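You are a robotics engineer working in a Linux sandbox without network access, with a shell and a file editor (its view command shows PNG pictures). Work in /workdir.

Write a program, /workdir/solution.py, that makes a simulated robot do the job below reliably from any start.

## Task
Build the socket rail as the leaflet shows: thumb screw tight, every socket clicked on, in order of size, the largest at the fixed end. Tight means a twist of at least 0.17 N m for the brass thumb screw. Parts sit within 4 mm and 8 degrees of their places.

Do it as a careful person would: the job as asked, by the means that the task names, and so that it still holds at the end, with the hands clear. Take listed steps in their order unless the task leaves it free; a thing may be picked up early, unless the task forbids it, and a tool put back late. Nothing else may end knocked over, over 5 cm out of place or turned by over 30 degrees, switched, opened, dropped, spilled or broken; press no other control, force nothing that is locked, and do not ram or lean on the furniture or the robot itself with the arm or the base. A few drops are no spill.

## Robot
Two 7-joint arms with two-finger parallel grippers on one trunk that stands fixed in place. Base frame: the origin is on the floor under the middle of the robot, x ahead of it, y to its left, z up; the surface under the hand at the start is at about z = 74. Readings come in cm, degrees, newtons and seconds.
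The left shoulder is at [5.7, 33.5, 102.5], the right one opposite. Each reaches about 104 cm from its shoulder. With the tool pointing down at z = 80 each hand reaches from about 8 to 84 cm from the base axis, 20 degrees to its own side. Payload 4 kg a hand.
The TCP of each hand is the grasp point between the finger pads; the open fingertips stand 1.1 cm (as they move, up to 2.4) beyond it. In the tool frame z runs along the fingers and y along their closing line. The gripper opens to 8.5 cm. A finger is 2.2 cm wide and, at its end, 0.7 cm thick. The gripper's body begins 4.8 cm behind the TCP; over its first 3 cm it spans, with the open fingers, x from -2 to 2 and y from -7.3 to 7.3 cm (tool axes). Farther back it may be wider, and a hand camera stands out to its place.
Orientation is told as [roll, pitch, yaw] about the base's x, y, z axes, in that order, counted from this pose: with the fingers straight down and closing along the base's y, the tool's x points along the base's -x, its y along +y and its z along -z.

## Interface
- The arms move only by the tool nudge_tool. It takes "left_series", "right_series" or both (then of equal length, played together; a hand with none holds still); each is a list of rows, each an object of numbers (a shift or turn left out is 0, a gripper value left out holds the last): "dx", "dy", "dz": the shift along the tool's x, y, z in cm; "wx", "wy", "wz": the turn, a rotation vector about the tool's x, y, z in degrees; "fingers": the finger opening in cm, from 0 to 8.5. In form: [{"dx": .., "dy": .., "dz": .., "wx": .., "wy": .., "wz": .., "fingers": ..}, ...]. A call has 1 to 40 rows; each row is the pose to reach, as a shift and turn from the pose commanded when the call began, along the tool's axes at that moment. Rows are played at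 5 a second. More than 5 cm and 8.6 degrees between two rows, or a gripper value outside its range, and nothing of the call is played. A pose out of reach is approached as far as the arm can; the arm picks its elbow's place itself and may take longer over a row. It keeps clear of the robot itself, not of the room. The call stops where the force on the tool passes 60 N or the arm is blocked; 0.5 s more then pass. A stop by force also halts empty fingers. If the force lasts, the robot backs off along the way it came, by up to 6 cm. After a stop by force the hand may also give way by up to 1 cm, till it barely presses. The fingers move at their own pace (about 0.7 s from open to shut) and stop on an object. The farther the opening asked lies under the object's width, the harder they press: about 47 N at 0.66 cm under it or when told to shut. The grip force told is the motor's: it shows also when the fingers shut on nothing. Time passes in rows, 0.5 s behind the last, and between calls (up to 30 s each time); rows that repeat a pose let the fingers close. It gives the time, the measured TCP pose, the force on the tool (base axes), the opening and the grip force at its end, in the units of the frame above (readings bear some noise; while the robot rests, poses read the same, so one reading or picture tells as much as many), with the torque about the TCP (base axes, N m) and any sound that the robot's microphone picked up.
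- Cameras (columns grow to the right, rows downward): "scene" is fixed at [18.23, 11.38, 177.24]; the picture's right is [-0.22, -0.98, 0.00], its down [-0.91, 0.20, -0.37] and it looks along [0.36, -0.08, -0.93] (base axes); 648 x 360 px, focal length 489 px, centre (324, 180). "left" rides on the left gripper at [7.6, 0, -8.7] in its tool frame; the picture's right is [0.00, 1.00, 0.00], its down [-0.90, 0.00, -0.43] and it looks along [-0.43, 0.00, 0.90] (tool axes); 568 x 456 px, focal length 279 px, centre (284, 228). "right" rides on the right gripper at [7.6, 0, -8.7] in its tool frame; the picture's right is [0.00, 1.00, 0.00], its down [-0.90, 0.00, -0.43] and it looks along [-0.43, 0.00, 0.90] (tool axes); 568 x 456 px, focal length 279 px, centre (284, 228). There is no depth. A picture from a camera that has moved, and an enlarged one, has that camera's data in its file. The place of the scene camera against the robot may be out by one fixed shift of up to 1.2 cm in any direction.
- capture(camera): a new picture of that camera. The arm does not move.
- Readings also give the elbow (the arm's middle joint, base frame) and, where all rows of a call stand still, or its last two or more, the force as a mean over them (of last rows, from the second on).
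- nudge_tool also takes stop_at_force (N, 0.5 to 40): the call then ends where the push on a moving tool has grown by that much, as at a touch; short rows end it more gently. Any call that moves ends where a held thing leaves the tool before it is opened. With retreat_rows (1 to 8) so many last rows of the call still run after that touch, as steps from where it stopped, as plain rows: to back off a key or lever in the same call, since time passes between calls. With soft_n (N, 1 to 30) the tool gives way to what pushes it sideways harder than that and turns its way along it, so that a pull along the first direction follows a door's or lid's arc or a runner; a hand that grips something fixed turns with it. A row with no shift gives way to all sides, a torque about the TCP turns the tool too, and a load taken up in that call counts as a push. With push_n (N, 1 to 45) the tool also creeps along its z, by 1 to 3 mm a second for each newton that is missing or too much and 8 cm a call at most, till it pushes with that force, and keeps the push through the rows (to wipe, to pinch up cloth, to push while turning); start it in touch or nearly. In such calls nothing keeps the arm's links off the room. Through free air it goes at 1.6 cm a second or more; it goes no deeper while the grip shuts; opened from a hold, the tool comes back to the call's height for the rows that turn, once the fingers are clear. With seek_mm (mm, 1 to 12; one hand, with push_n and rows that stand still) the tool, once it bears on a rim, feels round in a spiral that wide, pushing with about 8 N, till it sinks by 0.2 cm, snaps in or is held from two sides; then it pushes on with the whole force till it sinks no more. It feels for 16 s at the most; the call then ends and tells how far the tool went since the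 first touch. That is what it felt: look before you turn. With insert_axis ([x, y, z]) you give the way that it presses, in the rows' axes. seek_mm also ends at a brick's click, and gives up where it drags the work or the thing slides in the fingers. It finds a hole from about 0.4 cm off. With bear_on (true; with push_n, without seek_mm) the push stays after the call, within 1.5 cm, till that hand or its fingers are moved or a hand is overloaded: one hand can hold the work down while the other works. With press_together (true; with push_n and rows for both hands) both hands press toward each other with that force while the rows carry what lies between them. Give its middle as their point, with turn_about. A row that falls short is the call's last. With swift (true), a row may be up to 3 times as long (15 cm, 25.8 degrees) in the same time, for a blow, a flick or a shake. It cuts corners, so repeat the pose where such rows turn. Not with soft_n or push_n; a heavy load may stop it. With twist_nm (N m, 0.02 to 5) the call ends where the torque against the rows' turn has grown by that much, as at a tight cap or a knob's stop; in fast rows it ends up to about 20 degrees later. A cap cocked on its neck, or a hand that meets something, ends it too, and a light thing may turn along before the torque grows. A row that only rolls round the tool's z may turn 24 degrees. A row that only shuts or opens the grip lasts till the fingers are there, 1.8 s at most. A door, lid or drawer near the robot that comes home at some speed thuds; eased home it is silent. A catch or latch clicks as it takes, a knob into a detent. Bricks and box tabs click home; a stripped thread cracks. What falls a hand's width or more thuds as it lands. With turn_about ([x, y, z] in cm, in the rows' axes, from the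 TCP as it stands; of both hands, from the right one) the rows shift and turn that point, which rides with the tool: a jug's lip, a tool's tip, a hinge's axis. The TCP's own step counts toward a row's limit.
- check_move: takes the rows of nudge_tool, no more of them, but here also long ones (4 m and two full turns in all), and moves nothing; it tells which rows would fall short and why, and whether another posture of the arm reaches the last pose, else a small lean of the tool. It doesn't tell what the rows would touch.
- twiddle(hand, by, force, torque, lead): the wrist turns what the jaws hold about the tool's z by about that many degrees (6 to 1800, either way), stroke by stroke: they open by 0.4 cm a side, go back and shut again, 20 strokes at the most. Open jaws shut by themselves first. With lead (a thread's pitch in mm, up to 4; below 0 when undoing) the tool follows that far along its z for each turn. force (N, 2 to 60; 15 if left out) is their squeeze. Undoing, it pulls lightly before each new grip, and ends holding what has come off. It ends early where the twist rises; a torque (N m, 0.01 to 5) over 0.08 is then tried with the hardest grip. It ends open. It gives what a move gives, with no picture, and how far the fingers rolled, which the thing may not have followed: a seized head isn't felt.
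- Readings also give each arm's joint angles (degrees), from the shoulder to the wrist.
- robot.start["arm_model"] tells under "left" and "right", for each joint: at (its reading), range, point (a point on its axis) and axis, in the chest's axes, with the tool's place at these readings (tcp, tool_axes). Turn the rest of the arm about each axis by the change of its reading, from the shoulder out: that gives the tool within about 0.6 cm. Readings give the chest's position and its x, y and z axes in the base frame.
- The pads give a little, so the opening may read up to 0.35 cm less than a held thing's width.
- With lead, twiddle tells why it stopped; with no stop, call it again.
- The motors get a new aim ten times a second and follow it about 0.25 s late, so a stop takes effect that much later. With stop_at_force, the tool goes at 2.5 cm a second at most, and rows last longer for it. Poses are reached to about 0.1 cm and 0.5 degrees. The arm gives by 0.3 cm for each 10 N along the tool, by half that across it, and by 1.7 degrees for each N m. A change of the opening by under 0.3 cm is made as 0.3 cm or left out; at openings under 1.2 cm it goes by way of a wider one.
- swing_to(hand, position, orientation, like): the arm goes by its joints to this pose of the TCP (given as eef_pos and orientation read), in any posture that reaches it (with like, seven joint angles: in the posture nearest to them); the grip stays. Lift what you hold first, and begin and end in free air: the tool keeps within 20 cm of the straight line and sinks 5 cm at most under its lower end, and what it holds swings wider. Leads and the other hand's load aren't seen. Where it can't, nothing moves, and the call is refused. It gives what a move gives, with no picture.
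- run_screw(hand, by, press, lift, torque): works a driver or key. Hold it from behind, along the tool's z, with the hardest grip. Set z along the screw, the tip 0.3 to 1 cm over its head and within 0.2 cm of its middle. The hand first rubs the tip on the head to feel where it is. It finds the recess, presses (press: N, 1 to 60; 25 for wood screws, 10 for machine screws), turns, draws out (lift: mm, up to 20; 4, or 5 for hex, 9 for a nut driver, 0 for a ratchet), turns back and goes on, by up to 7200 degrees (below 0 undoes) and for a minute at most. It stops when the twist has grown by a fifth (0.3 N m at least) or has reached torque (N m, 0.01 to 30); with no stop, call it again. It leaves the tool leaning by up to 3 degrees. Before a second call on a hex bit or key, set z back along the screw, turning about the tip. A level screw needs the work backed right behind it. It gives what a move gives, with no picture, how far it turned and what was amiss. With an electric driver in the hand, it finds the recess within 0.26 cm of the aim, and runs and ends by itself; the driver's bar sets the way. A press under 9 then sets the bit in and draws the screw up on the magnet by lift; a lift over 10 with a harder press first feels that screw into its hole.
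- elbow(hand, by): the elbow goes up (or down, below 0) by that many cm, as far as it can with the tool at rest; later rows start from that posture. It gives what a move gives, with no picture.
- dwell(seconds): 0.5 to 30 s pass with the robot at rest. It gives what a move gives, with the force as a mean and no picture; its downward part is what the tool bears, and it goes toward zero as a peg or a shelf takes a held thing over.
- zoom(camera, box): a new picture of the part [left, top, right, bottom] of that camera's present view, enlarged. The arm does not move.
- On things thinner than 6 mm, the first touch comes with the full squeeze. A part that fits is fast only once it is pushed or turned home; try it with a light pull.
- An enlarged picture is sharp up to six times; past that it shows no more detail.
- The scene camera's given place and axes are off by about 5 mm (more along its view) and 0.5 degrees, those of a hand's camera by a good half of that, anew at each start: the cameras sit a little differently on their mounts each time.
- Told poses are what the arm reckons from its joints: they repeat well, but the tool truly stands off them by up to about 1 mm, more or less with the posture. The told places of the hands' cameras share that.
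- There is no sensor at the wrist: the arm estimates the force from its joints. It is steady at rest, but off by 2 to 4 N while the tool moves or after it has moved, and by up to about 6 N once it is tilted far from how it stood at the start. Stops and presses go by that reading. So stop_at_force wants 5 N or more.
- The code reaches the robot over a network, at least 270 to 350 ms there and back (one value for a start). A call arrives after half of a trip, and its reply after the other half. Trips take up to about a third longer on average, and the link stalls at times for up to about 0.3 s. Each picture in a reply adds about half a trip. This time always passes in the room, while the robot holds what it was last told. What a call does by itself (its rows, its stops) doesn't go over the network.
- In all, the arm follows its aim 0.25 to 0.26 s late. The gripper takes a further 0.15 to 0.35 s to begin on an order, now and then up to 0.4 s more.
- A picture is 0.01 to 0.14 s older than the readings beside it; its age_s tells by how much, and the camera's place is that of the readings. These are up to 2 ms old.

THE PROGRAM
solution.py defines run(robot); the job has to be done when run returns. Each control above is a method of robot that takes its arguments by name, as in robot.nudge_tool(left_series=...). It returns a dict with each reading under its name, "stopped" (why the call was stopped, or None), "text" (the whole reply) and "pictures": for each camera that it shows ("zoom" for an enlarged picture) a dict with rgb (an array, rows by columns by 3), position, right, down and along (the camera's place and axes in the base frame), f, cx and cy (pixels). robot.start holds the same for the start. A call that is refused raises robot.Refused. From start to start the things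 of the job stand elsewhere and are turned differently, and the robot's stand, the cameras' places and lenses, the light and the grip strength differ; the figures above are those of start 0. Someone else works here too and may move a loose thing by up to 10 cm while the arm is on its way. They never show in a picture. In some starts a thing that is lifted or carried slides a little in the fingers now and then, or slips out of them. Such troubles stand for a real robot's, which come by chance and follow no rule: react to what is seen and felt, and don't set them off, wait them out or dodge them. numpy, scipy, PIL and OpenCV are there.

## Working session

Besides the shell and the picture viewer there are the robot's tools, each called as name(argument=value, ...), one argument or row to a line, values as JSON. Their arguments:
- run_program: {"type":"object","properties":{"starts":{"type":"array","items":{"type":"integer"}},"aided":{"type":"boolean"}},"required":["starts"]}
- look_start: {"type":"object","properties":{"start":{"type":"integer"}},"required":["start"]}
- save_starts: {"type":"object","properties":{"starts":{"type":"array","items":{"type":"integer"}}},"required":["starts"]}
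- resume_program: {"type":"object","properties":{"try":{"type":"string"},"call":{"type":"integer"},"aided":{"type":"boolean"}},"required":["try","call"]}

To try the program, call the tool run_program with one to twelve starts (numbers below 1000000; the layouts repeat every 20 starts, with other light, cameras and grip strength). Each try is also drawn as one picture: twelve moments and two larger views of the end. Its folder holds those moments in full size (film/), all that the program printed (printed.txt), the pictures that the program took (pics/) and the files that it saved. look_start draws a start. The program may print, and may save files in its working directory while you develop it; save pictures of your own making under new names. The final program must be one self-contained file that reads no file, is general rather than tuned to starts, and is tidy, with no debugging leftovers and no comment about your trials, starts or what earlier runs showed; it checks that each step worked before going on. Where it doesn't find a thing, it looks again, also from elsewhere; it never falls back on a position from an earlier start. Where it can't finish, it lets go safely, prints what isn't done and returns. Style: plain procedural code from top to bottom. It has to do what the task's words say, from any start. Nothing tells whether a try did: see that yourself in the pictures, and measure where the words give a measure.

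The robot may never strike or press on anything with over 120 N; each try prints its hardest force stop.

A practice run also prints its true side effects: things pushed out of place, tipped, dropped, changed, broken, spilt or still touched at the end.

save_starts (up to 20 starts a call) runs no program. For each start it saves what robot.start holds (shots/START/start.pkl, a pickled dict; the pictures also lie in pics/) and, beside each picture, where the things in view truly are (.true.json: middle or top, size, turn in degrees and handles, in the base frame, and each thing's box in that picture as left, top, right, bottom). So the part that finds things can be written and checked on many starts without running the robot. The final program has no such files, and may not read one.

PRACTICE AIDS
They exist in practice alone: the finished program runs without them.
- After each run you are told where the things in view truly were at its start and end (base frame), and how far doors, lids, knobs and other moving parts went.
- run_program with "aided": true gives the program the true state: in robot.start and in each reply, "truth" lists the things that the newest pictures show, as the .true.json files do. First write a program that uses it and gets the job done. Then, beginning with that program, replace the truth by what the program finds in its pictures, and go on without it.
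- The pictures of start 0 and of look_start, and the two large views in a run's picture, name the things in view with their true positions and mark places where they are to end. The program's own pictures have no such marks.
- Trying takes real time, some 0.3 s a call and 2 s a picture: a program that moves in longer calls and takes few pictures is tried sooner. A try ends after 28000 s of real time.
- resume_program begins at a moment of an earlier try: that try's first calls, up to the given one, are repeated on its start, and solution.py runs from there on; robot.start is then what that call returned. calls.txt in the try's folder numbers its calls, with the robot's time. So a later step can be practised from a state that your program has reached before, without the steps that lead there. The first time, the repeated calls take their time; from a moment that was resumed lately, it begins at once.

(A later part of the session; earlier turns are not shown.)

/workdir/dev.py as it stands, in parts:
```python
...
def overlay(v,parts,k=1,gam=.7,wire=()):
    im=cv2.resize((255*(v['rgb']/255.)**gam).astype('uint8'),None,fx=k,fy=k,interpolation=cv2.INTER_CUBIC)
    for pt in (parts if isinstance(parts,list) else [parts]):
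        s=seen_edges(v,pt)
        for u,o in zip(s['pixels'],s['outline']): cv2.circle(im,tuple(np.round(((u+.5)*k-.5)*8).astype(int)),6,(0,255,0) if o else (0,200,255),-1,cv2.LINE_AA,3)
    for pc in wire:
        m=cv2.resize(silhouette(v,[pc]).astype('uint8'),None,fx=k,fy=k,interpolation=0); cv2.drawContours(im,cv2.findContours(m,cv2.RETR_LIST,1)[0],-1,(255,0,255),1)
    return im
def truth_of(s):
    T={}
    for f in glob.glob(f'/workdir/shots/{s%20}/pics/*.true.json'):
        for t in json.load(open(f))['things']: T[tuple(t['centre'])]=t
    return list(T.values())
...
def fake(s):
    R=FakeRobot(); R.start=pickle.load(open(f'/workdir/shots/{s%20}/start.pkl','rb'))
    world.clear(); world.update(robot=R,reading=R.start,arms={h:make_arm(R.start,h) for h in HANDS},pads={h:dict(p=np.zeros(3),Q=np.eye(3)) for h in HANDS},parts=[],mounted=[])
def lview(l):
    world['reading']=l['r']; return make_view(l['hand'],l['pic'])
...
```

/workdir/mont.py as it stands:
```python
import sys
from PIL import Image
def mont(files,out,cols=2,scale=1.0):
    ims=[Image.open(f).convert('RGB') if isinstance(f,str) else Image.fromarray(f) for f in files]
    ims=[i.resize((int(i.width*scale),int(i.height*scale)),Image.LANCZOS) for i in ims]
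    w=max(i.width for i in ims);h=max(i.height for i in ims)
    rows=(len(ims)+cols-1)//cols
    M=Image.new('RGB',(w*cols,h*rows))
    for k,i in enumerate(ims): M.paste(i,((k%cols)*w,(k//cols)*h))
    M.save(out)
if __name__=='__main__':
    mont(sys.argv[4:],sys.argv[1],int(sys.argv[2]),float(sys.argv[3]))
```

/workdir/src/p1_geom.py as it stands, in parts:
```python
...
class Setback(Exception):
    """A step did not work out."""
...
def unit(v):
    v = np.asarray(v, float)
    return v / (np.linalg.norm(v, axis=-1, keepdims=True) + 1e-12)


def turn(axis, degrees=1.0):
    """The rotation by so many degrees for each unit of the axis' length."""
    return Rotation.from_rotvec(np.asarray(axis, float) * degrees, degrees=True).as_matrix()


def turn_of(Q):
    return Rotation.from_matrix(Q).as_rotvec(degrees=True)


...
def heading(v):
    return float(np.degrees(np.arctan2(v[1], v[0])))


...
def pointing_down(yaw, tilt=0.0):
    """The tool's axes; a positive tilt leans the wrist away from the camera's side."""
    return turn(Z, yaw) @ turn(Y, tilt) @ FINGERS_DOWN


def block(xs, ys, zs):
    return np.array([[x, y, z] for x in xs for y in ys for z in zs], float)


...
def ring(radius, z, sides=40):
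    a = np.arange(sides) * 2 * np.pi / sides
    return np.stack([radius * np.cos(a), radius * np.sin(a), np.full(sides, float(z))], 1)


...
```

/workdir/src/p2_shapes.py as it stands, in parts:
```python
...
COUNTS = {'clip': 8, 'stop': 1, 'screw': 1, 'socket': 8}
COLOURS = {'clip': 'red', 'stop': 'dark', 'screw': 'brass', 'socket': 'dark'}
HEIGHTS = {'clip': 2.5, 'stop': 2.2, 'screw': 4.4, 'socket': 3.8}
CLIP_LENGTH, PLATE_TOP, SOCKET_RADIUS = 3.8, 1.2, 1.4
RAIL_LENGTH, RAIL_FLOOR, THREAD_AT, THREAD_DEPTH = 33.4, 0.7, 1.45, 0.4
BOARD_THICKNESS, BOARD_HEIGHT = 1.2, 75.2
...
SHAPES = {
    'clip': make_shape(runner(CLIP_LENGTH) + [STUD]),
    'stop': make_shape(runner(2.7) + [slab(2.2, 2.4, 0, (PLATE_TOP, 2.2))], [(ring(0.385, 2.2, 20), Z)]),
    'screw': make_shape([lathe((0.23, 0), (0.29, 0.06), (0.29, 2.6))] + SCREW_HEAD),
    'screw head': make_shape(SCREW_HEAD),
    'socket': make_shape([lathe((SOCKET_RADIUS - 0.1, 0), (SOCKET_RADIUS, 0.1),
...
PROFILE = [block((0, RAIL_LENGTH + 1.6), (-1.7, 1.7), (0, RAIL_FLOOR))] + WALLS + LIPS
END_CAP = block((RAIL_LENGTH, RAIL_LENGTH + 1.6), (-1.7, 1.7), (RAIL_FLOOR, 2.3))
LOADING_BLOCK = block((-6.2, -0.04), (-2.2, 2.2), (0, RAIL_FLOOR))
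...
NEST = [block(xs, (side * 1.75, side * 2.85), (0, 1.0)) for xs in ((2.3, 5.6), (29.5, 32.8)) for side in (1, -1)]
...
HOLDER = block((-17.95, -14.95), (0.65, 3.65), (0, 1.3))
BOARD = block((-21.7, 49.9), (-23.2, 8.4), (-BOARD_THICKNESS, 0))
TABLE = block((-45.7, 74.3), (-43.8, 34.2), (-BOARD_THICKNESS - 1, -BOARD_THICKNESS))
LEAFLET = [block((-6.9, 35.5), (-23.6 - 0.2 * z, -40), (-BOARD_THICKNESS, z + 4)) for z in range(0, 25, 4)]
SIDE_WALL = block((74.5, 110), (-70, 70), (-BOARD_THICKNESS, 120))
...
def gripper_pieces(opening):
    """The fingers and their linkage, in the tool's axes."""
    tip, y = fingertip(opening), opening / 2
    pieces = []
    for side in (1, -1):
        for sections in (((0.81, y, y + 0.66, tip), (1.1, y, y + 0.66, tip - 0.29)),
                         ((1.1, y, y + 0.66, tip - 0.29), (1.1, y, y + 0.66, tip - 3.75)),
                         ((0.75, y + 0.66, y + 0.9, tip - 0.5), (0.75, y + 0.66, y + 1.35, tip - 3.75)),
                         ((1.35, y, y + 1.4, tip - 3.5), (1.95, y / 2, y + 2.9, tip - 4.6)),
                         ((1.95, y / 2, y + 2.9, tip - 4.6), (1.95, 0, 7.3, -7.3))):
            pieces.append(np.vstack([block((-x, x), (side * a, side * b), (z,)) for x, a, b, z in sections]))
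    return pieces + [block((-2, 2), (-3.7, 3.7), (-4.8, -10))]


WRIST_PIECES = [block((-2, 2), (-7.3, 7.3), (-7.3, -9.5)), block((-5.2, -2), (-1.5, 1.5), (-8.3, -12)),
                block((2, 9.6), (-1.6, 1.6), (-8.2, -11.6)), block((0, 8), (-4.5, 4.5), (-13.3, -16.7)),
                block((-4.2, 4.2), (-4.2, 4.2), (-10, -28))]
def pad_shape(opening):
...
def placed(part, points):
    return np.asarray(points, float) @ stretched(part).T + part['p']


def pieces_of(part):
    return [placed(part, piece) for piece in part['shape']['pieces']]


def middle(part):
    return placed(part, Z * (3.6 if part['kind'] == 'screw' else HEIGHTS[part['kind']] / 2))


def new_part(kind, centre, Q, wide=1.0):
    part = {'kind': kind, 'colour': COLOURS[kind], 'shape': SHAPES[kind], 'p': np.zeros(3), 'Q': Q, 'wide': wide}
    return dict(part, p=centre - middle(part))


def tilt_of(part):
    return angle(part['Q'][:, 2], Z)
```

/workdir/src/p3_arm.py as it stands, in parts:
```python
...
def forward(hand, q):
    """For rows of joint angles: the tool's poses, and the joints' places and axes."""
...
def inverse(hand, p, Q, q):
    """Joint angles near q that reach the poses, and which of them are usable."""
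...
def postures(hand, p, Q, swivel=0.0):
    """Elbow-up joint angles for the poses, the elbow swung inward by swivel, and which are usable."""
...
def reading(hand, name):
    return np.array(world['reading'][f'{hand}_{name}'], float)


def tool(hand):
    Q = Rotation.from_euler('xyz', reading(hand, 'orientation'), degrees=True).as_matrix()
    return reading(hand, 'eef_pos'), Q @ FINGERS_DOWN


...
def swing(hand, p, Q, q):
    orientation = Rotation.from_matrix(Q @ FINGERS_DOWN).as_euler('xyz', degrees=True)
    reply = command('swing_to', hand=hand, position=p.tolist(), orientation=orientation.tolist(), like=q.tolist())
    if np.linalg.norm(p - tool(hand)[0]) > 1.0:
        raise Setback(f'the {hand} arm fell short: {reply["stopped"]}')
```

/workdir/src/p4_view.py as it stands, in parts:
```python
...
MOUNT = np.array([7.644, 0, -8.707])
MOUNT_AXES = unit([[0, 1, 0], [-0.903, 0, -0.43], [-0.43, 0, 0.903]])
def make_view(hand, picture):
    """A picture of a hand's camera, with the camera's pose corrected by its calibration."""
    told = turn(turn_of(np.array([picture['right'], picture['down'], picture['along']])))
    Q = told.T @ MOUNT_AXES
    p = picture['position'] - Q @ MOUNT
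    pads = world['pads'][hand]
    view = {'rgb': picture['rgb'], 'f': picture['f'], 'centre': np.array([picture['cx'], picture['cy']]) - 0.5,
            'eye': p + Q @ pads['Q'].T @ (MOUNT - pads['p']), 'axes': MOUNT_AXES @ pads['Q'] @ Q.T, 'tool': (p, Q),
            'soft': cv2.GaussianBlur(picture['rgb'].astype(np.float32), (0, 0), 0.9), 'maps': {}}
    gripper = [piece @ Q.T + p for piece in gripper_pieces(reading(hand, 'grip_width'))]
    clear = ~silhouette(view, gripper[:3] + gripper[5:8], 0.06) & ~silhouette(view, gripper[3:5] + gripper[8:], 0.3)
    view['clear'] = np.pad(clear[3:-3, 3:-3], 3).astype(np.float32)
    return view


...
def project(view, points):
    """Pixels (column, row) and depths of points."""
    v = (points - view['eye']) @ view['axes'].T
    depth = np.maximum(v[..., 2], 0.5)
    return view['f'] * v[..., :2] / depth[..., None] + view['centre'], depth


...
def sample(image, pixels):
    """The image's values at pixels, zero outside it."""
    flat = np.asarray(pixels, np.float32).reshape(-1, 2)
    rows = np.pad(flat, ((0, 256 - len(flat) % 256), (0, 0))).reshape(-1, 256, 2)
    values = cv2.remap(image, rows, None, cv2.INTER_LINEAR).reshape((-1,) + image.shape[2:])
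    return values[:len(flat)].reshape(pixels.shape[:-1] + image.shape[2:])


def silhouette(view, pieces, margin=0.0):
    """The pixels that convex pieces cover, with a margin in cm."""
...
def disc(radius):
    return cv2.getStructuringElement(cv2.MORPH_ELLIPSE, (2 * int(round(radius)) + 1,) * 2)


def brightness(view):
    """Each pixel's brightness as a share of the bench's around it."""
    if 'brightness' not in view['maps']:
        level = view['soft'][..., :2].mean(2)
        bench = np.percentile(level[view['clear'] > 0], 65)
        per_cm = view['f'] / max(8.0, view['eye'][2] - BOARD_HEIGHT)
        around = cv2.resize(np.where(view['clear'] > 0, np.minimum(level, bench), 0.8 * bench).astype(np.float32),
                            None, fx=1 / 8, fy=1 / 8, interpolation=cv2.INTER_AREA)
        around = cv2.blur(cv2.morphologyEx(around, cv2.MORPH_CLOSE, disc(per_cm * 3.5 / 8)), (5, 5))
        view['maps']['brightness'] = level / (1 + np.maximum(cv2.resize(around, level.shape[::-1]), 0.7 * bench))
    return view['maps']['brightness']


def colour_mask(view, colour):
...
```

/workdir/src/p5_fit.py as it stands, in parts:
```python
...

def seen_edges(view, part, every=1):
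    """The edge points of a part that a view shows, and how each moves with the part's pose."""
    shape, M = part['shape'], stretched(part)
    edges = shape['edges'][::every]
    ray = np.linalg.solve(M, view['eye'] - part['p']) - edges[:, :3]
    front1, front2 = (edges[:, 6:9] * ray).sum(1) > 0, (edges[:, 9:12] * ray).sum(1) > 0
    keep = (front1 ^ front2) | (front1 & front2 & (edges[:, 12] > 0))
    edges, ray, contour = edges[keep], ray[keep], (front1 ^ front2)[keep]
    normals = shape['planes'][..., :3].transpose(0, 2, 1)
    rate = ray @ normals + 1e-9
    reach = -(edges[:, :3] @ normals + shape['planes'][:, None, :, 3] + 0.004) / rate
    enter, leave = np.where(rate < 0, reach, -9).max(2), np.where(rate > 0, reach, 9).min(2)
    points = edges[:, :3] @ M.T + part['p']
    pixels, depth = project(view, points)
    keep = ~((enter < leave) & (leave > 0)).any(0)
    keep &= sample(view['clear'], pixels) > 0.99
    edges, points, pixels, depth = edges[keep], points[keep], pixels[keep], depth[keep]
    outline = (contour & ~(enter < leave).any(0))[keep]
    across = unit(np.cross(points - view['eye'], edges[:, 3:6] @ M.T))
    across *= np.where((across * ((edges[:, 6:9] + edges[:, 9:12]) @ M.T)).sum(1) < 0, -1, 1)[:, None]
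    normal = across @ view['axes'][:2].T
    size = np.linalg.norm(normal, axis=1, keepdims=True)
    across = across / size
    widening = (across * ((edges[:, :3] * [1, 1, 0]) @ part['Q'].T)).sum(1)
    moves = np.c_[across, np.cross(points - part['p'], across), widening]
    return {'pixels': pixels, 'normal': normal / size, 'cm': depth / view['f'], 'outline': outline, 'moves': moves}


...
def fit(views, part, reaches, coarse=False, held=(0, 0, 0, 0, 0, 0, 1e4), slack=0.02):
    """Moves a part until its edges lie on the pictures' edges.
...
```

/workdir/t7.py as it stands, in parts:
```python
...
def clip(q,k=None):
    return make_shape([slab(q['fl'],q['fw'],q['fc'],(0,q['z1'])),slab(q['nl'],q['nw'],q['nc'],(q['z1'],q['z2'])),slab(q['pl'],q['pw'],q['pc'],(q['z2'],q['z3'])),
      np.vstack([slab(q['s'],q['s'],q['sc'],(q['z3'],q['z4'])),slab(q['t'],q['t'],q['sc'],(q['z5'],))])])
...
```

View /workdir/m1.png

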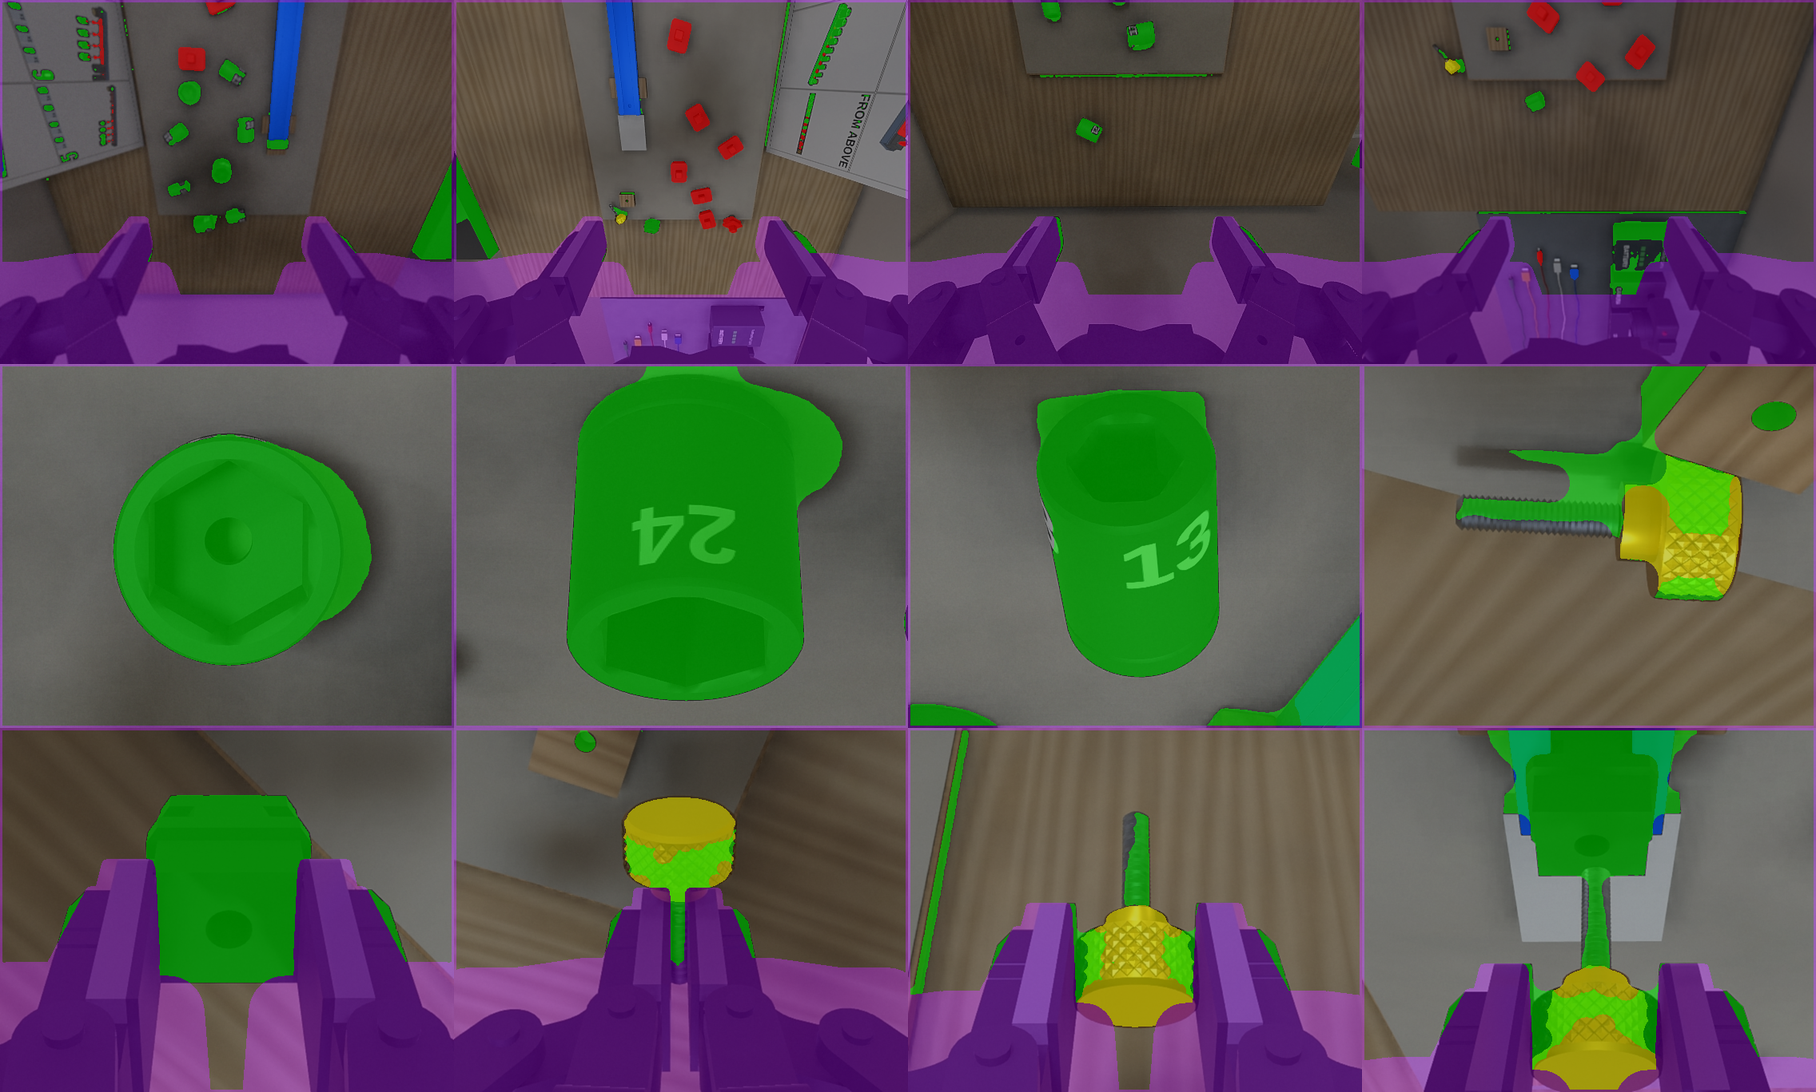

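```bash
cd /workdir; python3 - <<'E'
s=open('/workdir/src/p2_shapes.py').read()
s=s.replace("((0.75, y + 0.66, y + 0.9, tip - 0.5), (0.75, y + 0.66, y + 1.35, tip - 3.75))","((0.75, y + 0.66, y + 1.22, tip - 0.6), (0.75, y + 0.66, y + 1.35, tip - 3.75))")
s=s.replace("((1.35, y, y + 1.4, tip - 3.5), (1.95, y / 2, y + 2.9, tip - 4.6))","((1.35, y, y + 1.4, tip - 3.5), (1.4, y, y + 2.9, tip - 4.6))")
s=s.replace("((1.95, y / 2, y + 2.9, tip - 4.6), (1.95, 0, 7.3, -7.3))","((1.7, y * 0.8, y + 2.9, tip - 4.6), (1.95, 0, 7.3, -7.3))")
open('/workdir/src/p2_shapes.py','w').write(s)
s=open('/workdir/src/p4_view.py').read()
s=s.replace("level = view['soft'][..., :2].mean(2)","level = view['soft'] @ np.float32([1.1, 0.4, -0.5])")
s=s.replace("< 0.56","< 0.4").replace("gripper[8:], 0.3)","gripper[8:], 0.2)")
open('/workdir/src/p4_view.py','w').write(s)
E
cat > src/p6_find.py <<'E'
# ---------------------------------------------------------------- finding things in pictures

def calibrate(views):
    """The pose at which a camera sees the pads of its open fingers, in the tool's axes."""
    views = [dict(view, eye=MOUNT, axes=MOUNT_AXES, clear=np.ones_like(view['clear'])) for view in views]
    pads = {'Q': np.eye(3), 'colour': None, 'shape': pad_shape(8.52)}
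    shifts = np.vstack([np.zeros(3), np.eye(3) * 0.3, np.eye(3) * -0.3, block((-0.3, 0.3), (-0.2, 0.2), (-0.3, 0.3))])
    tries = [fit(views, dict(pads, p=shift), [0.3, 0.3, 0.2, 0.2, 0.1, 0.1, 0.05], held=(0, 0, 0, 3, 3, 3, 1e4), slack=1e-4)
             for shift in shifts]
    return fit(views, max(tries, key=lambda t: t['match']), [0.05, 0.04, 0.03, 0.03], slack=1e-4)


def find_rail(views):
    """The rail's pose: the long blue bar, with the dark cap at one end."""
    grid = np.stack(np.meshgrid(np.arange(25, 85, 0.2), np.arange(-55, 55, 0.2), [BOARD_HEIGHT + 1.1]), -1)[:, :, 0]
    seen, blue = 0, 0
    for view in views:
        pixels = project(view, grid)[0]
        seen = seen + sample(view['clear'], pixels)
        blue = blue + sample(view['clear'] * colour_mask(view, 'blue'), pixels)
    count, labels = cv2.connectedComponents(cv2.morphologyEx(np.uint8(blue > 0.5 * seen + 0.1), cv2.MORPH_CLOSE, disc(4)))
    if count < 2:
        return None
    points = grid[labels == 1 + np.bincount(labels.ravel())[1:].argmax()]
    centre = points.mean(0)
    along = np.linalg.svd(points - centre, full_matrices=False)[2][0]
    low, high = np.percentile((points - centre) @ along, (0.2, 99.8))
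    if abs(high - low - RAIL_LENGTH) > 3:
        return None
    shade = [np.median([brightness(view)[tuple(np.int32(pixel[::-1]))] for view in views
                        for pixel in project(view, centre + along * end[:, None])[0]
                        if sample(view['clear'], pixel[None])[0] > 0.99] or [1])
             for end in (low - np.array([0.4, 0.8, 1.2]), high + np.array([0.4, 0.8, 1.2]))]
    along, start = (along, low) if shade[1] < shade[0] else (-along, -high)
    rail = {'p': centre + along * start - 1.1 * Z, 'Q': turn(Z, heading(along)), 'colour': None, 'shape': SHAPES['rail']}
    rail = max((fit(views, dict(rail, p=rail['p'] + shift), [0.6, 0.5, 0.4, 0.3, 0.3, 0.2], held=LEVEL, slack=0.1)
                for shift in (0, 0.4 * along, -0.4 * along, 0.5 * Z, -0.5 * Z)), key=lambda t: t['match'])
    return rail if rail['match'] > 0.25 else None


def on_bench(*pieces):
    return [placed(world['rail'], piece) for piece in pieces]


def hull_of(views, colour, voxels, accounted):
    """Which voxels the views agree to be of a colour that nothing known accounts for."""
    votes, vetoes, seen = np.zeros((3, len(voxels)))
    for view, taken in zip(views, accounted):
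        if 'bench' not in view['maps']:
            open_view = silhouette(view, on_bench(TABLE), 3) & ~silhouette(view, on_bench(*LEAFLET)) & (view['clear'] > 0)
            things = np.uint8(sum(colour_mask(view, name) for name in ('red', 'dark', 'brass', 'blue')) > 0)
            things = cv2.dilate(things, disc(0.2 * view['f'] / (view['eye'][2] - BOARD_HEIGHT)))
            view['maps']['bench'] = open_view, open_view & (things == 0)
        open_view, bare = view['maps']['bench']
        own = open_view & colour_mask(view, colour) & ~taken
        found = sample(np.float32(np.dstack([own, bare, open_view])), project(view, voxels)[0])
        votes, vetoes, seen = votes + found[:, 0], vetoes + found[:, 1], seen + found[:, 2]
    return (votes > np.maximum(0.45 * seen, min(1.5, len(views) - 0.5))) & (vetoes < 0.2 * seen)


def orientations(kind, usual):
    """Starting turns for a fit: the ways in which a kind usually lies, or all the others."""
    if kind == 'socket':
        lists = [(0, 0, 0)] + [(a, 90, 0) for a in range(0, 180, 36)], [(a, 50, 0) for a in range(0, 360, 60)]
    elif kind == 'screw':
        lists = ([(a, 90, 0) for a in range(0, 360, 45)],
                 [(0, 0, 0), (0, 180, 0)] + [(a, b, 0) for a in range(0, 360, 60) for b in (50, 130)])
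    else:
        lists = ([(a, 0, 0) for a in range(0, 180, 45)],
                 [(a, b, c) for a in range(0, 360, 45) for b in (40, 95, 135) for c in (0, 90)]
                 + [(a, 180, 0) for a in range(0, 180, 45)])
    return Rotation.from_euler('ZYZ', lists[not usual], degrees=True).as_matrix()


def best_shape(views, kinds, seed):
    """The part of one of the kinds whose outline best fits the colour around a seed."""
    shown = [view for view in views if sample(view['clear'], project(view, seed + block((-1, 1), (-1, 1), (0,)))[0]).min() > 0]
    shown = sorted(shown or views, key=lambda view: np.linalg.norm(view['eye'] - seed) / view['f'])[:4]
    tries = []
    for usual in (True, False):
        for kind in kinds:
            held = (0, 0, 0, 0.01, 0.01, 0.01, 0.05 if kind == 'socket' else 1e4)
            for Q in orientations(kind, usual):
                part = dict(new_part(kind, seed, Q), shape=SHAPES['screw head' if kind == 'screw' else kind], held=held)
                tries.append(fit(shown, part, [1.0, 0.7, 0.5, 0.4], True, held))
        tries = [t for t in tries if 0.7 < t['wide'] < 1.35 and np.linalg.norm(middle(t) - seed) < 2.5]
        tries = sorted(tries, key=lambda t: -t['match'])
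        leaders = [t for kind in kinds for t in [t for t in tries if t['kind'] == kind][:2 if usual else 5]]
        leaders = [fit(shown, t, [0.4, 0.3, 0.3, 0.25, 0.2, 0.2], True, t['held'], 0.05) for t in leaders]
        best = max(leaders, key=lambda t: t['match'], default=None)
        if best and best['match'] > 0.82:
            break
    return best and dict(best, shape=SHAPES[best['kind']], views=shown)


def hex_end_up(part, views):
    """The socket turned so that its z points to the end with the printed size, and how clear that is."""
    sides = ring(SOCKET_RADIUS, 0, 36)
    light = np.zeros(2)
    for view in views:
        for end, heights in enumerate((np.arange(0.45, 1.2, 0.1), np.arange(2.65, 3.4, 0.1))):
            points = placed(part, sides[:, None] + heights[:, None] * Z)
            facing = (unit(view['eye'] - points) * unit(sides @ part['Q'].T)[:, None]).sum(2) > 0.5
            pixels = project(view, points[facing])[0]
            light[end] += (np.clip(sample(brightness(view), pixels) - 0.4, 0, 0.4) * sample(view['clear'], pixels)).sum()
    if light[0] > light[1]:
        part = dict(part, p=placed(part, HEIGHTS['socket'] * Z), Q=part['Q'] @ turn(X, 180))
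    return dict(part, legible=light.max() > 1 + 3 * light.min())


def find_parts(views, centre, radius):
    """All loose parts within radius of a place, roughly posed; what fits no kind is a 'lump'."""
    pitch = 0.4
    span = np.arange(-radius, radius, pitch)
    ground = np.stack(np.meshgrid(centre[0] + span, centre[1] + span, [world['rail']['p'][2]], indexing='ij'), -1)[:, :, 0]
    edge = on_bench(TABLE)[0]
    inside = (np.linalg.norm(ground[..., :2] - centre[:2], axis=2) < radius) & (
        (ground[..., :2] > edge.min(0)[:2]) & (ground[..., :2] < edge.max(0)[:2])).all(2)
    cells = np.repeat(np.argwhere(inside), 15, 0)
    voxels = ground[tuple(cells.T)] + np.tile(np.arange(15) * pitch - 0.9, inside.sum())[:, None] * Z
    free = clearance(height_map(0, loose=False), voxels) > 0.15
    cells, voxels = cells[free], voxels[free]
    known = on_bench(END_CAP) + [piece for part in world['mounted'] for piece in pieces_of(part)]
    accounted = [silhouette(view, known, 0.3) for view in views]
    found = []
    for colour, least in (('red', 1.5), ('brass', 0.8), ('dark', 3.0)):
        alive = np.flatnonzero(hull_of(views, colour, voxels, accounted))
        for _ in range(16):
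            thickness = np.zeros(inside.shape)
            np.add.at(thickness, tuple(cells[alive].T), 1)
            peak = np.unravel_index(ndimage.gaussian_filter(thickness, 1.8).argmax(), inside.shape)
            near = np.linalg.norm(cells[alive] - peak, axis=1) * pitch < 1.7
            if near.sum() * pitch ** 3 < least:
                break
            lump = voxels[alive[near]]
            part = best_shape(views, [kind for kind in COLOURS if COLOURS[kind] == colour], lump.mean(0))
            if not part or part['match'] < 0.5:
                box = block(*zip(lump.min(0) - 0.3, lump.max(0) + 0.3)) - lump.mean(0)
                part = {'kind': 'lump', 'p': lump.mean(0), 'Q': np.eye(3), 'shape': {'pieces': [box]}}
            elif part['kind'] == 'socket':
                part = hex_end_up(part, views)
            found.append(part)
            accounted = [taken | silhouette(view, pieces_of(part), 0.25) for view, taken in zip(views, accounted)]
            alive = alive[~near]
            alive = alive[hull_of(views, colour, voxels[alive], accounted)]
    return found


E
cat > src/p7_move.py <<'E'
# ---------------------------------------------------------------- getting about

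def height_map(margin, loose=True, without=None):
    """The height of the bench and of all that stands on it, each thing widened by margin."""
    pieces = on_bench(BOARD, LOADING_BLOCK, END_CAP, HOLDER, SIDE_WALL, *PROFILE, *NEST, *LEAFLET)
    for part in world['mounted'] + (world['parts'] if loose else []):
        if part is not without:
            pieces += pieces_of(part)
    heights = np.full((2000, 1400), world['rail']['p'][2] - BOARD_THICKNESS, np.float32)
    for piece in sorted(pieces, key=lambda piece: piece[:, 2].max()):
        outline = cv2.convexHull(np.int32((piece[:, :2] + [0, 100]) * 80))
        cv2.fillConvexPoly(heights, outline, piece[:, 2].max(), shift=3)
        cv2.polylines(heights, [outline], True, piece[:, 2].max(), max(1, int(20 * margin)), shift=3)
    return heights


def clearance(heights, points):
    """How far points lie above a height map."""
    column = np.clip(points[..., 0] * 10 + 0.5, 0, 1399).astype(int)
    row = np.clip(points[..., 1] * 10 + 1000.5, 0, 1999).astype(int)
    return points[..., 2] - heights[row, column]


def surface_points(pieces, spacing):
    """Points all over six-sided pieces."""
    points = []
    for piece in pieces:
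        steps = [np.linspace(0, 1, 2 + int(np.linalg.norm(piece[k] - piece[0]) / spacing)) for k in (4, 2, 1)]
        shares = block(*steps)
        shares = shares[(shares % 1 == 0).any(1)]
        weights = np.abs(1 - block((0, 1), (0, 1), (0, 1))[:, None] - shares).prod(2)
        points.append(weights.T @ piece)
    return np.vstack(points)


def posed(points, p, Q):
    """Points of the tool at each of several poses."""
    return points @ Q.transpose(0, 2, 1) + p[:, None]


def arm_room(hand, q, heights):
    """For each posture, the least room of wrist, forearm and elbow over the bench and from the robot itself."""
    p, _, places, _ = forward(hand, q)
    share = np.linspace(0, 1, 5)[:, None]
    wrist, elbow = places[:, None, 5], places[:, None, 3]
    links = np.concatenate([wrist + share * (elbow - wrist), wrist + 0.4 * (p[:, None] - wrist)], 1)
    shell = 5.5 * np.vstack([ring(1, 0, 8), -Z])
    room = clearance(heights, links[:, :, None] + shell).min((1, 2))
    other = HANDS[hand == 'left']
    far_p, _, far, _ = forward(other, reading(other, 'joint angles'))
    far = np.vstack([far[0, 5] + share * (far[0, 3] - far[0, 5]), far[0, 5] + share * (far_p - far[0, 5])])
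    links = np.concatenate([links, p[:, None]], 1)
    apart = np.linalg.norm(links[:, :, None] - far, axis=3).min((1, 2)) - 20
    from_trunk = np.linalg.norm(np.maximum(np.abs(links[:, [0, 5, 6], :2]) - [0, 20], 0), axis=2).min(1) - 22
    return np.where(np.minimum(apart, from_trunk) > 0, room, -100)


def reachable(hand, p, Q, heights):
    """For each pose the most natural posture with room for the arm, and whether there is one."""
    q, good = np.zeros((len(p), 7)), np.zeros(len(p), bool)
    for swivel in (0, 20, -25, 40):
        todo = np.flatnonzero(~good)
        if len(todo):
            q[todo], usable = postures(hand, p[todo], Q[todo], swivel)
            good[todo] = usable & (arm_room(hand, q[todo], heights) > 1)
    return q, good


def hand_points(hand):
    """Points all over the hand and what it may hold, in the tool's axes."""
    opening = reading(hand, 'grip_width')
    load = [block((-2.5, 2.5), (-2, 2), (0, 5))] if world['held'] else []
    return surface_points(gripper_pieces(opening) + WRIST_PIECES + load, 1.5)


def travel(hand, p, Q, q):
    """Takes the tool to a pose and posture along a low path that clears everything."""
    heights, points = height_map(2.0), hand_points(hand)
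    start, q_start = tool(hand)[0], reading(hand, 'joint angles')
    count = 2 + int(max(np.linalg.norm(p - start) / 2, np.abs(q - q_start).max() / 6))
    share = np.linspace(0, 1, count)[:, None]
    seeds = q_start + share * (q - q_start)
    curve, axes = forward(hand, seeds)[:2]
    line = start + share * (p - start)
    home = np.array([45, SIDE[hand] * 15, 95]) - line
    routes = []
    for path in [line] + [line + unit(home) * pull * np.sin(np.pi * share) ** 0.5 for pull in (6, 14, 24)] + [curve]:
        lift = np.maximum(0, 2.0 - clearance(heights, posed(points, path, axes)).min(1))
        lift = ndimage.maximum_filter1d(lift, 5)
        path = path + lift[:, None] * Z
        joints, usable = inverse(hand, path, axes, seeds)
        if usable[1:-1].all() and (arm_room(hand, joints, heights)[1:-1] > -1).all():
            routes.append((lift.max() + 2 * len(routes), path, joints, usable))
    if not routes:
        raise Setback(f'the {hand} arm has no clear way')
    _, path, joints, usable = min(routes, key=lambda route: route[0])
    stations, last = [0] * bool(path[0, 2] > start[2] + 0.5), 0
    for k in range(2, count):
        between = forward(hand, np.linspace(joints[last], joints[k], k - last + 1))[0] - path[last:k + 1]
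        if np.abs(between[:, :2]).max() > 1.0 or between[:, 2].min() < -0.7 or between[:, 2].max() > 3:
            last = k - 1
            stations.append(last)
    for k in stations + [count - 1] * bool(path[-1, 2] > p[2] + 0.5):
        if usable[k]:
            swing(hand, path[k], axes[k], joints[k])
    swing(hand, p, Q, q)


def go(hand, p, Q):
    q, good = reachable(hand, p[None], Q[None], height_map(2.0))
    if not good[0]:
        raise Setback(f'the {hand} arm cannot reach {p.round(1)}')
    travel(hand, p, Q, q[0])


def make_way_for(hand):
    """Parks the other arm at its own side."""
    other = HANDS[hand == 'left']
    spot = np.array([27.0, SIDE[other] * 36, 102])
    if np.linalg.norm(tool(other)[0] - spot) > 1:
        go(other, spot, pointing_down(SIDE[other] * 135))


def vantage_points(hand, place, count, distance=24.0):
    """Poses and postures from which the hand's camera sees a place from well different sides."""
    aim = unit(MOUNT_AXES[2] - 0.12 * MOUNT_AXES[1])
    rays = np.array([turn(Z, a) @ turn(Y, b) @ -Z for a in range(0, 360, 30) for b in (12, 26, 40)])
    upright = np.array([pointing_down(yaw) for yaw in range(0, 360, 30)])
    rays, upright = np.repeat(rays, len(upright), 0), np.tile(upright, (len(rays), 1, 1))
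    lean = np.cross(upright @ aim, rays)
    lean = unit(lean) * np.degrees(np.arccos(np.clip((upright @ aim * rays).sum(1, keepdims=True), -1, 1)))
    Q = turn(lean) @ upright
    p = place - distance * rays - Q @ MOUNT
    heights = height_map(2.0)
    good = (np.linalg.norm(lean, axis=1) < 42) & (clearance(heights, posed(hand_points(hand), p, Q)).min(1) > 3)
    good &= clearance(heights, place - rays[:, None] * np.arange(9, distance, 2)[:, None]).min(1) > 0
    p, Q, rays = p[good], Q[good], rays[good]
    q, good = reachable(hand, p, Q, heights)
    p, Q, q, rays = p[good], Q[good], q[good], rays[good]
    chosen, last = [], reading(hand, 'joint angles')
    while len(q) and len(chosen) < count:
        spread = np.degrees(np.arccos(np.clip(rays @ rays[chosen].T, -1, 1))).min(1, initial=42)
        chosen.append((spread - 0.06 * np.abs(q - last).max(1) + 25 * (rays[:, 2] < -0.8) * (not chosen)).argmax())
        last = q[chosen[-1]]
    return [(p[k], Q[k], q[k]) for k in chosen]


E
python3 - <<'E'
s=open('/workdir/src/p5_fit.py').read()
s=s.replace('''def seen_edges''','''LEVEL = (0, 0, 0, 1e5, 1e5, 0, 1e4)


def seen_edges''',1)
open('/workdir/src/p5_fit.py','w').write(s)
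s=open('/workdir/src/p2_shapes.py').read()
s=s.replace("""    return placed(part, Z * (3.6 if part['kind'] == 'screw' else HEIGHTS[part['kind']] / 2))""","""    return placed(part, Z * (3.6 if part['kind'] == 'screw' else HEIGHTS.get(part['kind'], 0) / 2))""")
s=s.replace("""            pieces.append(np.vstack([block((-x, x), (side * a, side * b), (z,)) for x, a, b, z in sections]))""","""            faces = [block((-x, x), (side * a, side * b), (z,)) for x, a, b, z in sections]
            pieces.append(np.stack(faces, 1).reshape(8, 3))""")
open('/workdir/src/p2_shapes.py','w').write(s)
E
sed -i 's/parts=\[\],mounted=\[\])/parts=[],mounted=[],held=None)/' dev.py
cat >> dev.py <<'E'
def desc(p): return f"{p['kind']:6s} {middle(p)} tilt {tilt_of(p):4.0f} d {2.8*p.get('wide',1):.2f} m {p.get('match',0):.2f} {p.get('detail',0):.2f} {'' if p.get('legible',True) else 'ILLEGIBLE'}"
def compare(s,parts,verbose=True):
    T=truth_of(s); out=[]
    for p in parts:
        t=min(T,key=lambda t:np.linalg.norm(middle(p)-t['centre'])); d=np.linalg.norm(middle(p)-t['centre'])
        bad=p['kind']=='lump' or (d<2 and (p['kind'] not in t['name'] or d>.5 or abs(t['tilt']-tilt_of(p))>15)) or p.get('match',0)<.65
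        if verbose or bad: print('  ','BAD' if bad else '   ',desc(p),*(('|',t['name'][:12],round(d,2),t['tilt']) if d<2 else ()))
    print('  counts',{k:sum(p['kind']==k for p in parts) for k in list(COUNTS)+['lump']})
E
cat > t12.py <<'E'
exec(open('dev.py').read())
ims=[]
for s in eval(sys.argv[1]):
    fake(s); L=pickle.load(open(f'runs/007_start{s}/log.pkl','rb')); t=time.time()
    for h,i in (('left',4),('right',11)):
        c=world['pads'][h]=calibrate([lview(l) for l in L[i:i+2]]); print(s,h,c['p'],turn_of(c['Q']),round(c['match'],2))
    V=[lview(L[i]) for i in (0,1,2,3,7,8,9,10)]; t1=time.time()
    R=world['rail']=find_rail(V); print(' rail',R['p'],turn_of(R['Q']),R['match']); t2=time.time()
    P=find_parts(V,placed(R,[14,-5,0]),65); compare(s,P,len(sys.argv)>2); print('  t',np.diff([t,t1,t2,time.time()]))
    ims+=[overlay(V[i],[p for p in P if p['kind']!='lump'],2,wire=on_bench(BOARD,TABLE,HOLDER,*NEST,*LEAFLET[:2]))[:620] for i in (2,6)]
mont(ims[:6],'m1.png',2,.85)
E
python3 t12.py '[1,4,6]' v
```

```text
1 left [-0.17  0.16 -0.13] [ 0.02 -0.11 -0.07] 0.82
1 right [ 0.43 -0.15 -0.18] [ 0.17 -0.02  0.16] 0.84
 rail [ 54.2  -17.08  73.94] [-0.    0.   89.92] 0.7004886867770906
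   BAD clip   [63.86 -3.5  77.82] tilt    8 d 2.80 m 0.90 0.00  | red rail cli 1.42 0
   BAD clip   [67.86  3.9  78.11] tilt    8 d 2.80 m 0.87 0.00  | red rail cli 1.77 0
   BAD clip   [ 64.63 -10.41  77.65] tilt    4 d 2.80 m 0.88 0.00  | red rail cli 1.27 0
   BAD clip   [ 65.67 -33.33  77.26] tilt    5 d 2.80 m 0.89 0.00  | red rail cli 0.88 0
       clip   [ 60.75 -39.92  76.42] tilt   28 d 2.80 m 0.83 0.00  | red rail cli 0.37 32
   BAD clip   [ 74.85 -27.91  76.92] tilt    4 d 2.80 m 0.86 0.00  | red rail cli 0.53 0
       clip   [ 76.39 -37.69  76.83] tilt    2 d 2.80 m 0.84 0.00  | red rail cli 0.45 0
   BAD clip   [ 74.26 -18.35  77.06] tilt    2 d 2.80 m 0.88 0.00  | red rail cli 0.69 0
   BAD screw  [ 48.47 -37.88  73.36] tilt   84 d 2.80 m 0.53 0.00 
   BAD stop   [ 44.09 -25.93  74.23] tilt   24 d 2.80 m 0.84 0.00  | black rail s 1.61 29
       socket [64.01 21.87 77.18] tilt   10 d 3.04 m 0.66 0.00 ILLEGIBLE | twenty-four  0.19 0
       socket [68.93  8.44 76.85] tilt    5 d 2.96 m 0.77 0.00 ILLEGIBLE | twenty-two m 0.29 0
       stop   [72.06 15.39 74.36] tilt   92 d 2.80 m 0.73 0.00 
       stop   [60.18 15.94 73.85] tilt   78 d 2.80 m 0.74 0.00 
   BAD socket [68.05 34.89 74.98] tilt   94 d 2.69 m 0.68 0.00  | twenty-one m 0.55 90
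       stop   [62.38 33.09 73.45] tilt  114 d 2.80 m 0.65 0.00 
   BAD lump   [ 20.83 -25.7   77.36] tilt    0 d 2.80 m 0.00 0.00 
   BAD lump   [ 20.82 -31.28  77.37] tilt    0 d 2.80 m 0.00 0.00 
   BAD lump   [20.83 33.51 77.43] tilt    0 d 2.80 m 0.00 0.00 
   BAD lump   [20.83 26.71 77.45] tilt    0 d 2.80 m 0.00 0.00 
   BAD stop   [74.68 26.75 72.11] tilt  104 d 2.80 m 0.51 0.00 
   BAD lump   [20.79 21.51 77.49] tilt    0 d 2.80 m 0.00 0.00 
   BAD lump   [ 20.8  -21.32  77.34] tilt    0 d 2.80 m 0.00 0.00 
   BAD socket [63.    5.32 75.68] tilt   10 d 1.95 m 0.62 0.00 ILLEGIBLE | thirteen mil 1.18 90
   BAD lump   [ 21.06 -39.7   77.12] tilt    0 d 2.80 m 0.00 0.00 
  counts {'clip': 8, 'stop': 5, 'screw': 1, 'socket': 4, 'lump': 7}
  t [0.39 0.67 6.68]
4 left [ 0.18 -0.06 -0.1 ] [ 0.15 -0.08  0.23] 0.83
4 right [ 0.01 -0.14 -0.03] [ 0.27  0.07 -0.26] 0.81
 rail [54.23 -6.94 74.15] [-0.    0.   90.11] 0.6756086282331905
   BAD clip   [ 65.34 -28.46  77.26] tilt    3 d 2.80 m 0.84 0.00  | red rail cli 0.89 0
   BAD clip   [74.26  0.5  76.91] tilt    1 d 2.80 m 0.89 0.00  | red rail cli 0.56 0
   BAD clip   [ 58.83 -20.72  77.36] tilt    5 d 2.80 m 0.89 0.00  | red rail cli 0.97 0
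   BAD clip   [60.91  3.97 77.04] tilt    1 d 2.80 m 0.94 0.00  | red rail cli 0.67 0
   BAD clip   [66.82  2.66 77.06] tilt    4 d 2.80 m 0.94 0.00  | red rail cli 0.71 0
   BAD clip   [ 68.33 -17.4   77.28] tilt    9 d 2.80 m 0.85 0.00  | red rail cli 0.93 0
   BAD clip   [ 72.75 -25.26  76.97] tilt    1 d 2.80 m 0.88 0.00  | red rail cli 0.59 0
   BAD clip   [ 73.47 -13.75  77.13] tilt    4 d 2.80 m 0.88 0.00  | red rail cli 0.76 0
   BAD screw  [ 43.1  -28.05  72.06] tilt   69 d 2.80 m 0.59 0.00 
       socket [60.87 34.18 77.01] tilt    2 d 3.22 m 0.86 0.00  | twenty-four  0.21 0
       socket [66.69 13.73 77.31] tilt    2 d 2.89 m 0.84 0.00 ILLEGIBLE | twenty-two m 0.27 0
       stop   [ 56.46 -33.22  72.77] tilt   95 d 2.80 m 0.84 0.00 
       stop   [58.43 42.07 74.07] tilt   24 d 2.80 m 0.76 0.00 
       socket [70.8  41.65 74.15] tilt   85 d 3.14 m 0.79 0.00 
   BAD socket [60.1  26.28 75.45] tilt   89 d 2.70 m 0.72 0.00  | nineteen mil 1.21 91
   BAD socket [58.65 17.98 75.75] tilt  162 d 2.23 m 0.75 0.00  | thirteen mil 1.04 90
   BAD socket [69.25 28.36 74.84] tilt   86 d 2.40 m 0.73 0.00  | fifteen mill 1.72 90
   BAD lump   [ 20.96 -30.73  77.57] tilt    0 d 2.80 m 0.00 0.00 
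   BAD lump   [ 20.94 -25.54  77.56] tilt    0 d 2.80 m 0.00 0.00 
   BAD lump   [20.95 31.66 77.6 ] tilt    0 d 2.80 m 0.00 0.00 
   BAD lump   [20.96 26.07 77.56] tilt    0 d 2.80 m 0.00 0.00 
   BAD stop   [ 19.9  -21.25  76.94] tilt   88 d 2.80 m 0.57 0.00 
   BAD lump   [ 21.02 -35.59  77.62] tilt    0 d 2.80 m 0.00 0.00 
   BAD socket [73.84 35.87 75.28] tilt   21 d 2.06 m 0.62 0.00 ILLEGIBLE
   BAD lump   [20.93 21.27 77.47] tilt    0 d 2.80 m 0.00 0.00 
  counts {'clip': 8, 'stop': 3, 'screw': 1, 'socket': 7, 'lump': 6}
  t [0.38 0.71 6.88]
6 left [-0.15  0.16  0.41] [-0.01 -0.22 -0.  ] 0.79
6 right [ 0.03  0.19 -0.2 ] [ 0.03  0.26 -0.09] 0.89
 rail [ 59.21 -22.27  74.72] [ 0.    0.   90.09] 0.7771641295519799
   BAD clip   [65.56 -8.75 77.54] tilt    8 d 2.80 m 0.90 0.00  | red rail cli 1.2 0
   BAD clip   [ 69.27 -19.72  77.29] tilt    5 d 2.80 m 0.85 0.00  | red rail cli 0.99 0
   BAD clip   [ 75.81 -14.79  77.3 ] tilt    2 d 2.80 m 0.87 0.00  | red rail cli 1.04 0
   BAD clip   [77.25 -5.17 77.16] tilt    2 d 2.80 m 0.90 0.00  | red rail cli 0.89 0
   BAD clip   [ 64.08 -38.75  77.11] tilt    3 d 2.80 m 0.85 0.00  | red rail cli 0.76 0
       clip   [ 69.78 -46.13  76.11] tilt   19 d 2.80 m 0.82 0.00  | red rail cli 0.5 18
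   BAD clip   [ 75.36 -34.11  76.9 ] tilt    3 d 2.80 m 0.88 0.00  | red rail cli 0.59 0
       clip   [ 84.24 -40.56  75.7 ] tilt   25 d 2.80 m 0.82 0.00  | red rail cli 0.21 26
       screw  [ 53.08 -48.11  71.8 ] tilt  102 d 2.80 m 0.75 0.00 
       socket [67.08 16.64 77.34] tilt    1 d 3.22 m 0.83 0.00 ILLEGIBLE | twenty-four  0.28 0
       socket [75.83  0.5  77.33] tilt    1 d 3.03 m 0.89 0.00  | twenty-two m 0.3 0
   BAD stop   [ 48.   -35.08  73.4 ] tilt    5 d 2.80 m 0.89 0.00  | black rail s 1.82 0
       socket [73.88 37.46 73.85] tilt   89 d 3.03 m 0.79 0.00 
       stop   [64.16 22.75 74.26] tilt   12 d 2.80 m 0.75 0.00 
   BAD stop   [76.33 10.57 74.78] tilt   64 d 2.80 m 0.76 0.00  | fifteen mill 1.81 90
       socket [67.08  3.61 77.52] tilt    2 d 1.90 m 0.67 0.00 ILLEGIBLE | thirteen mil 0.45 0
       socket [77.46 18.73 75.23] tilt  104 d 2.04 m 0.73 0.00 
   BAD lump   [64.66  7.88 77.21] tilt    0 d 2.80 m 0.00 0.00  | nineteen mil 1.01 91
   BAD lump   [25.56 -0.08 77.81] tilt    0 d 2.80 m 0.00 0.00 
  counts {'clip': 8, 'stop': 3, 'screw': 1, 'socket': 5, 'lump': 2}
  t [0.37 0.66 3.77]
```

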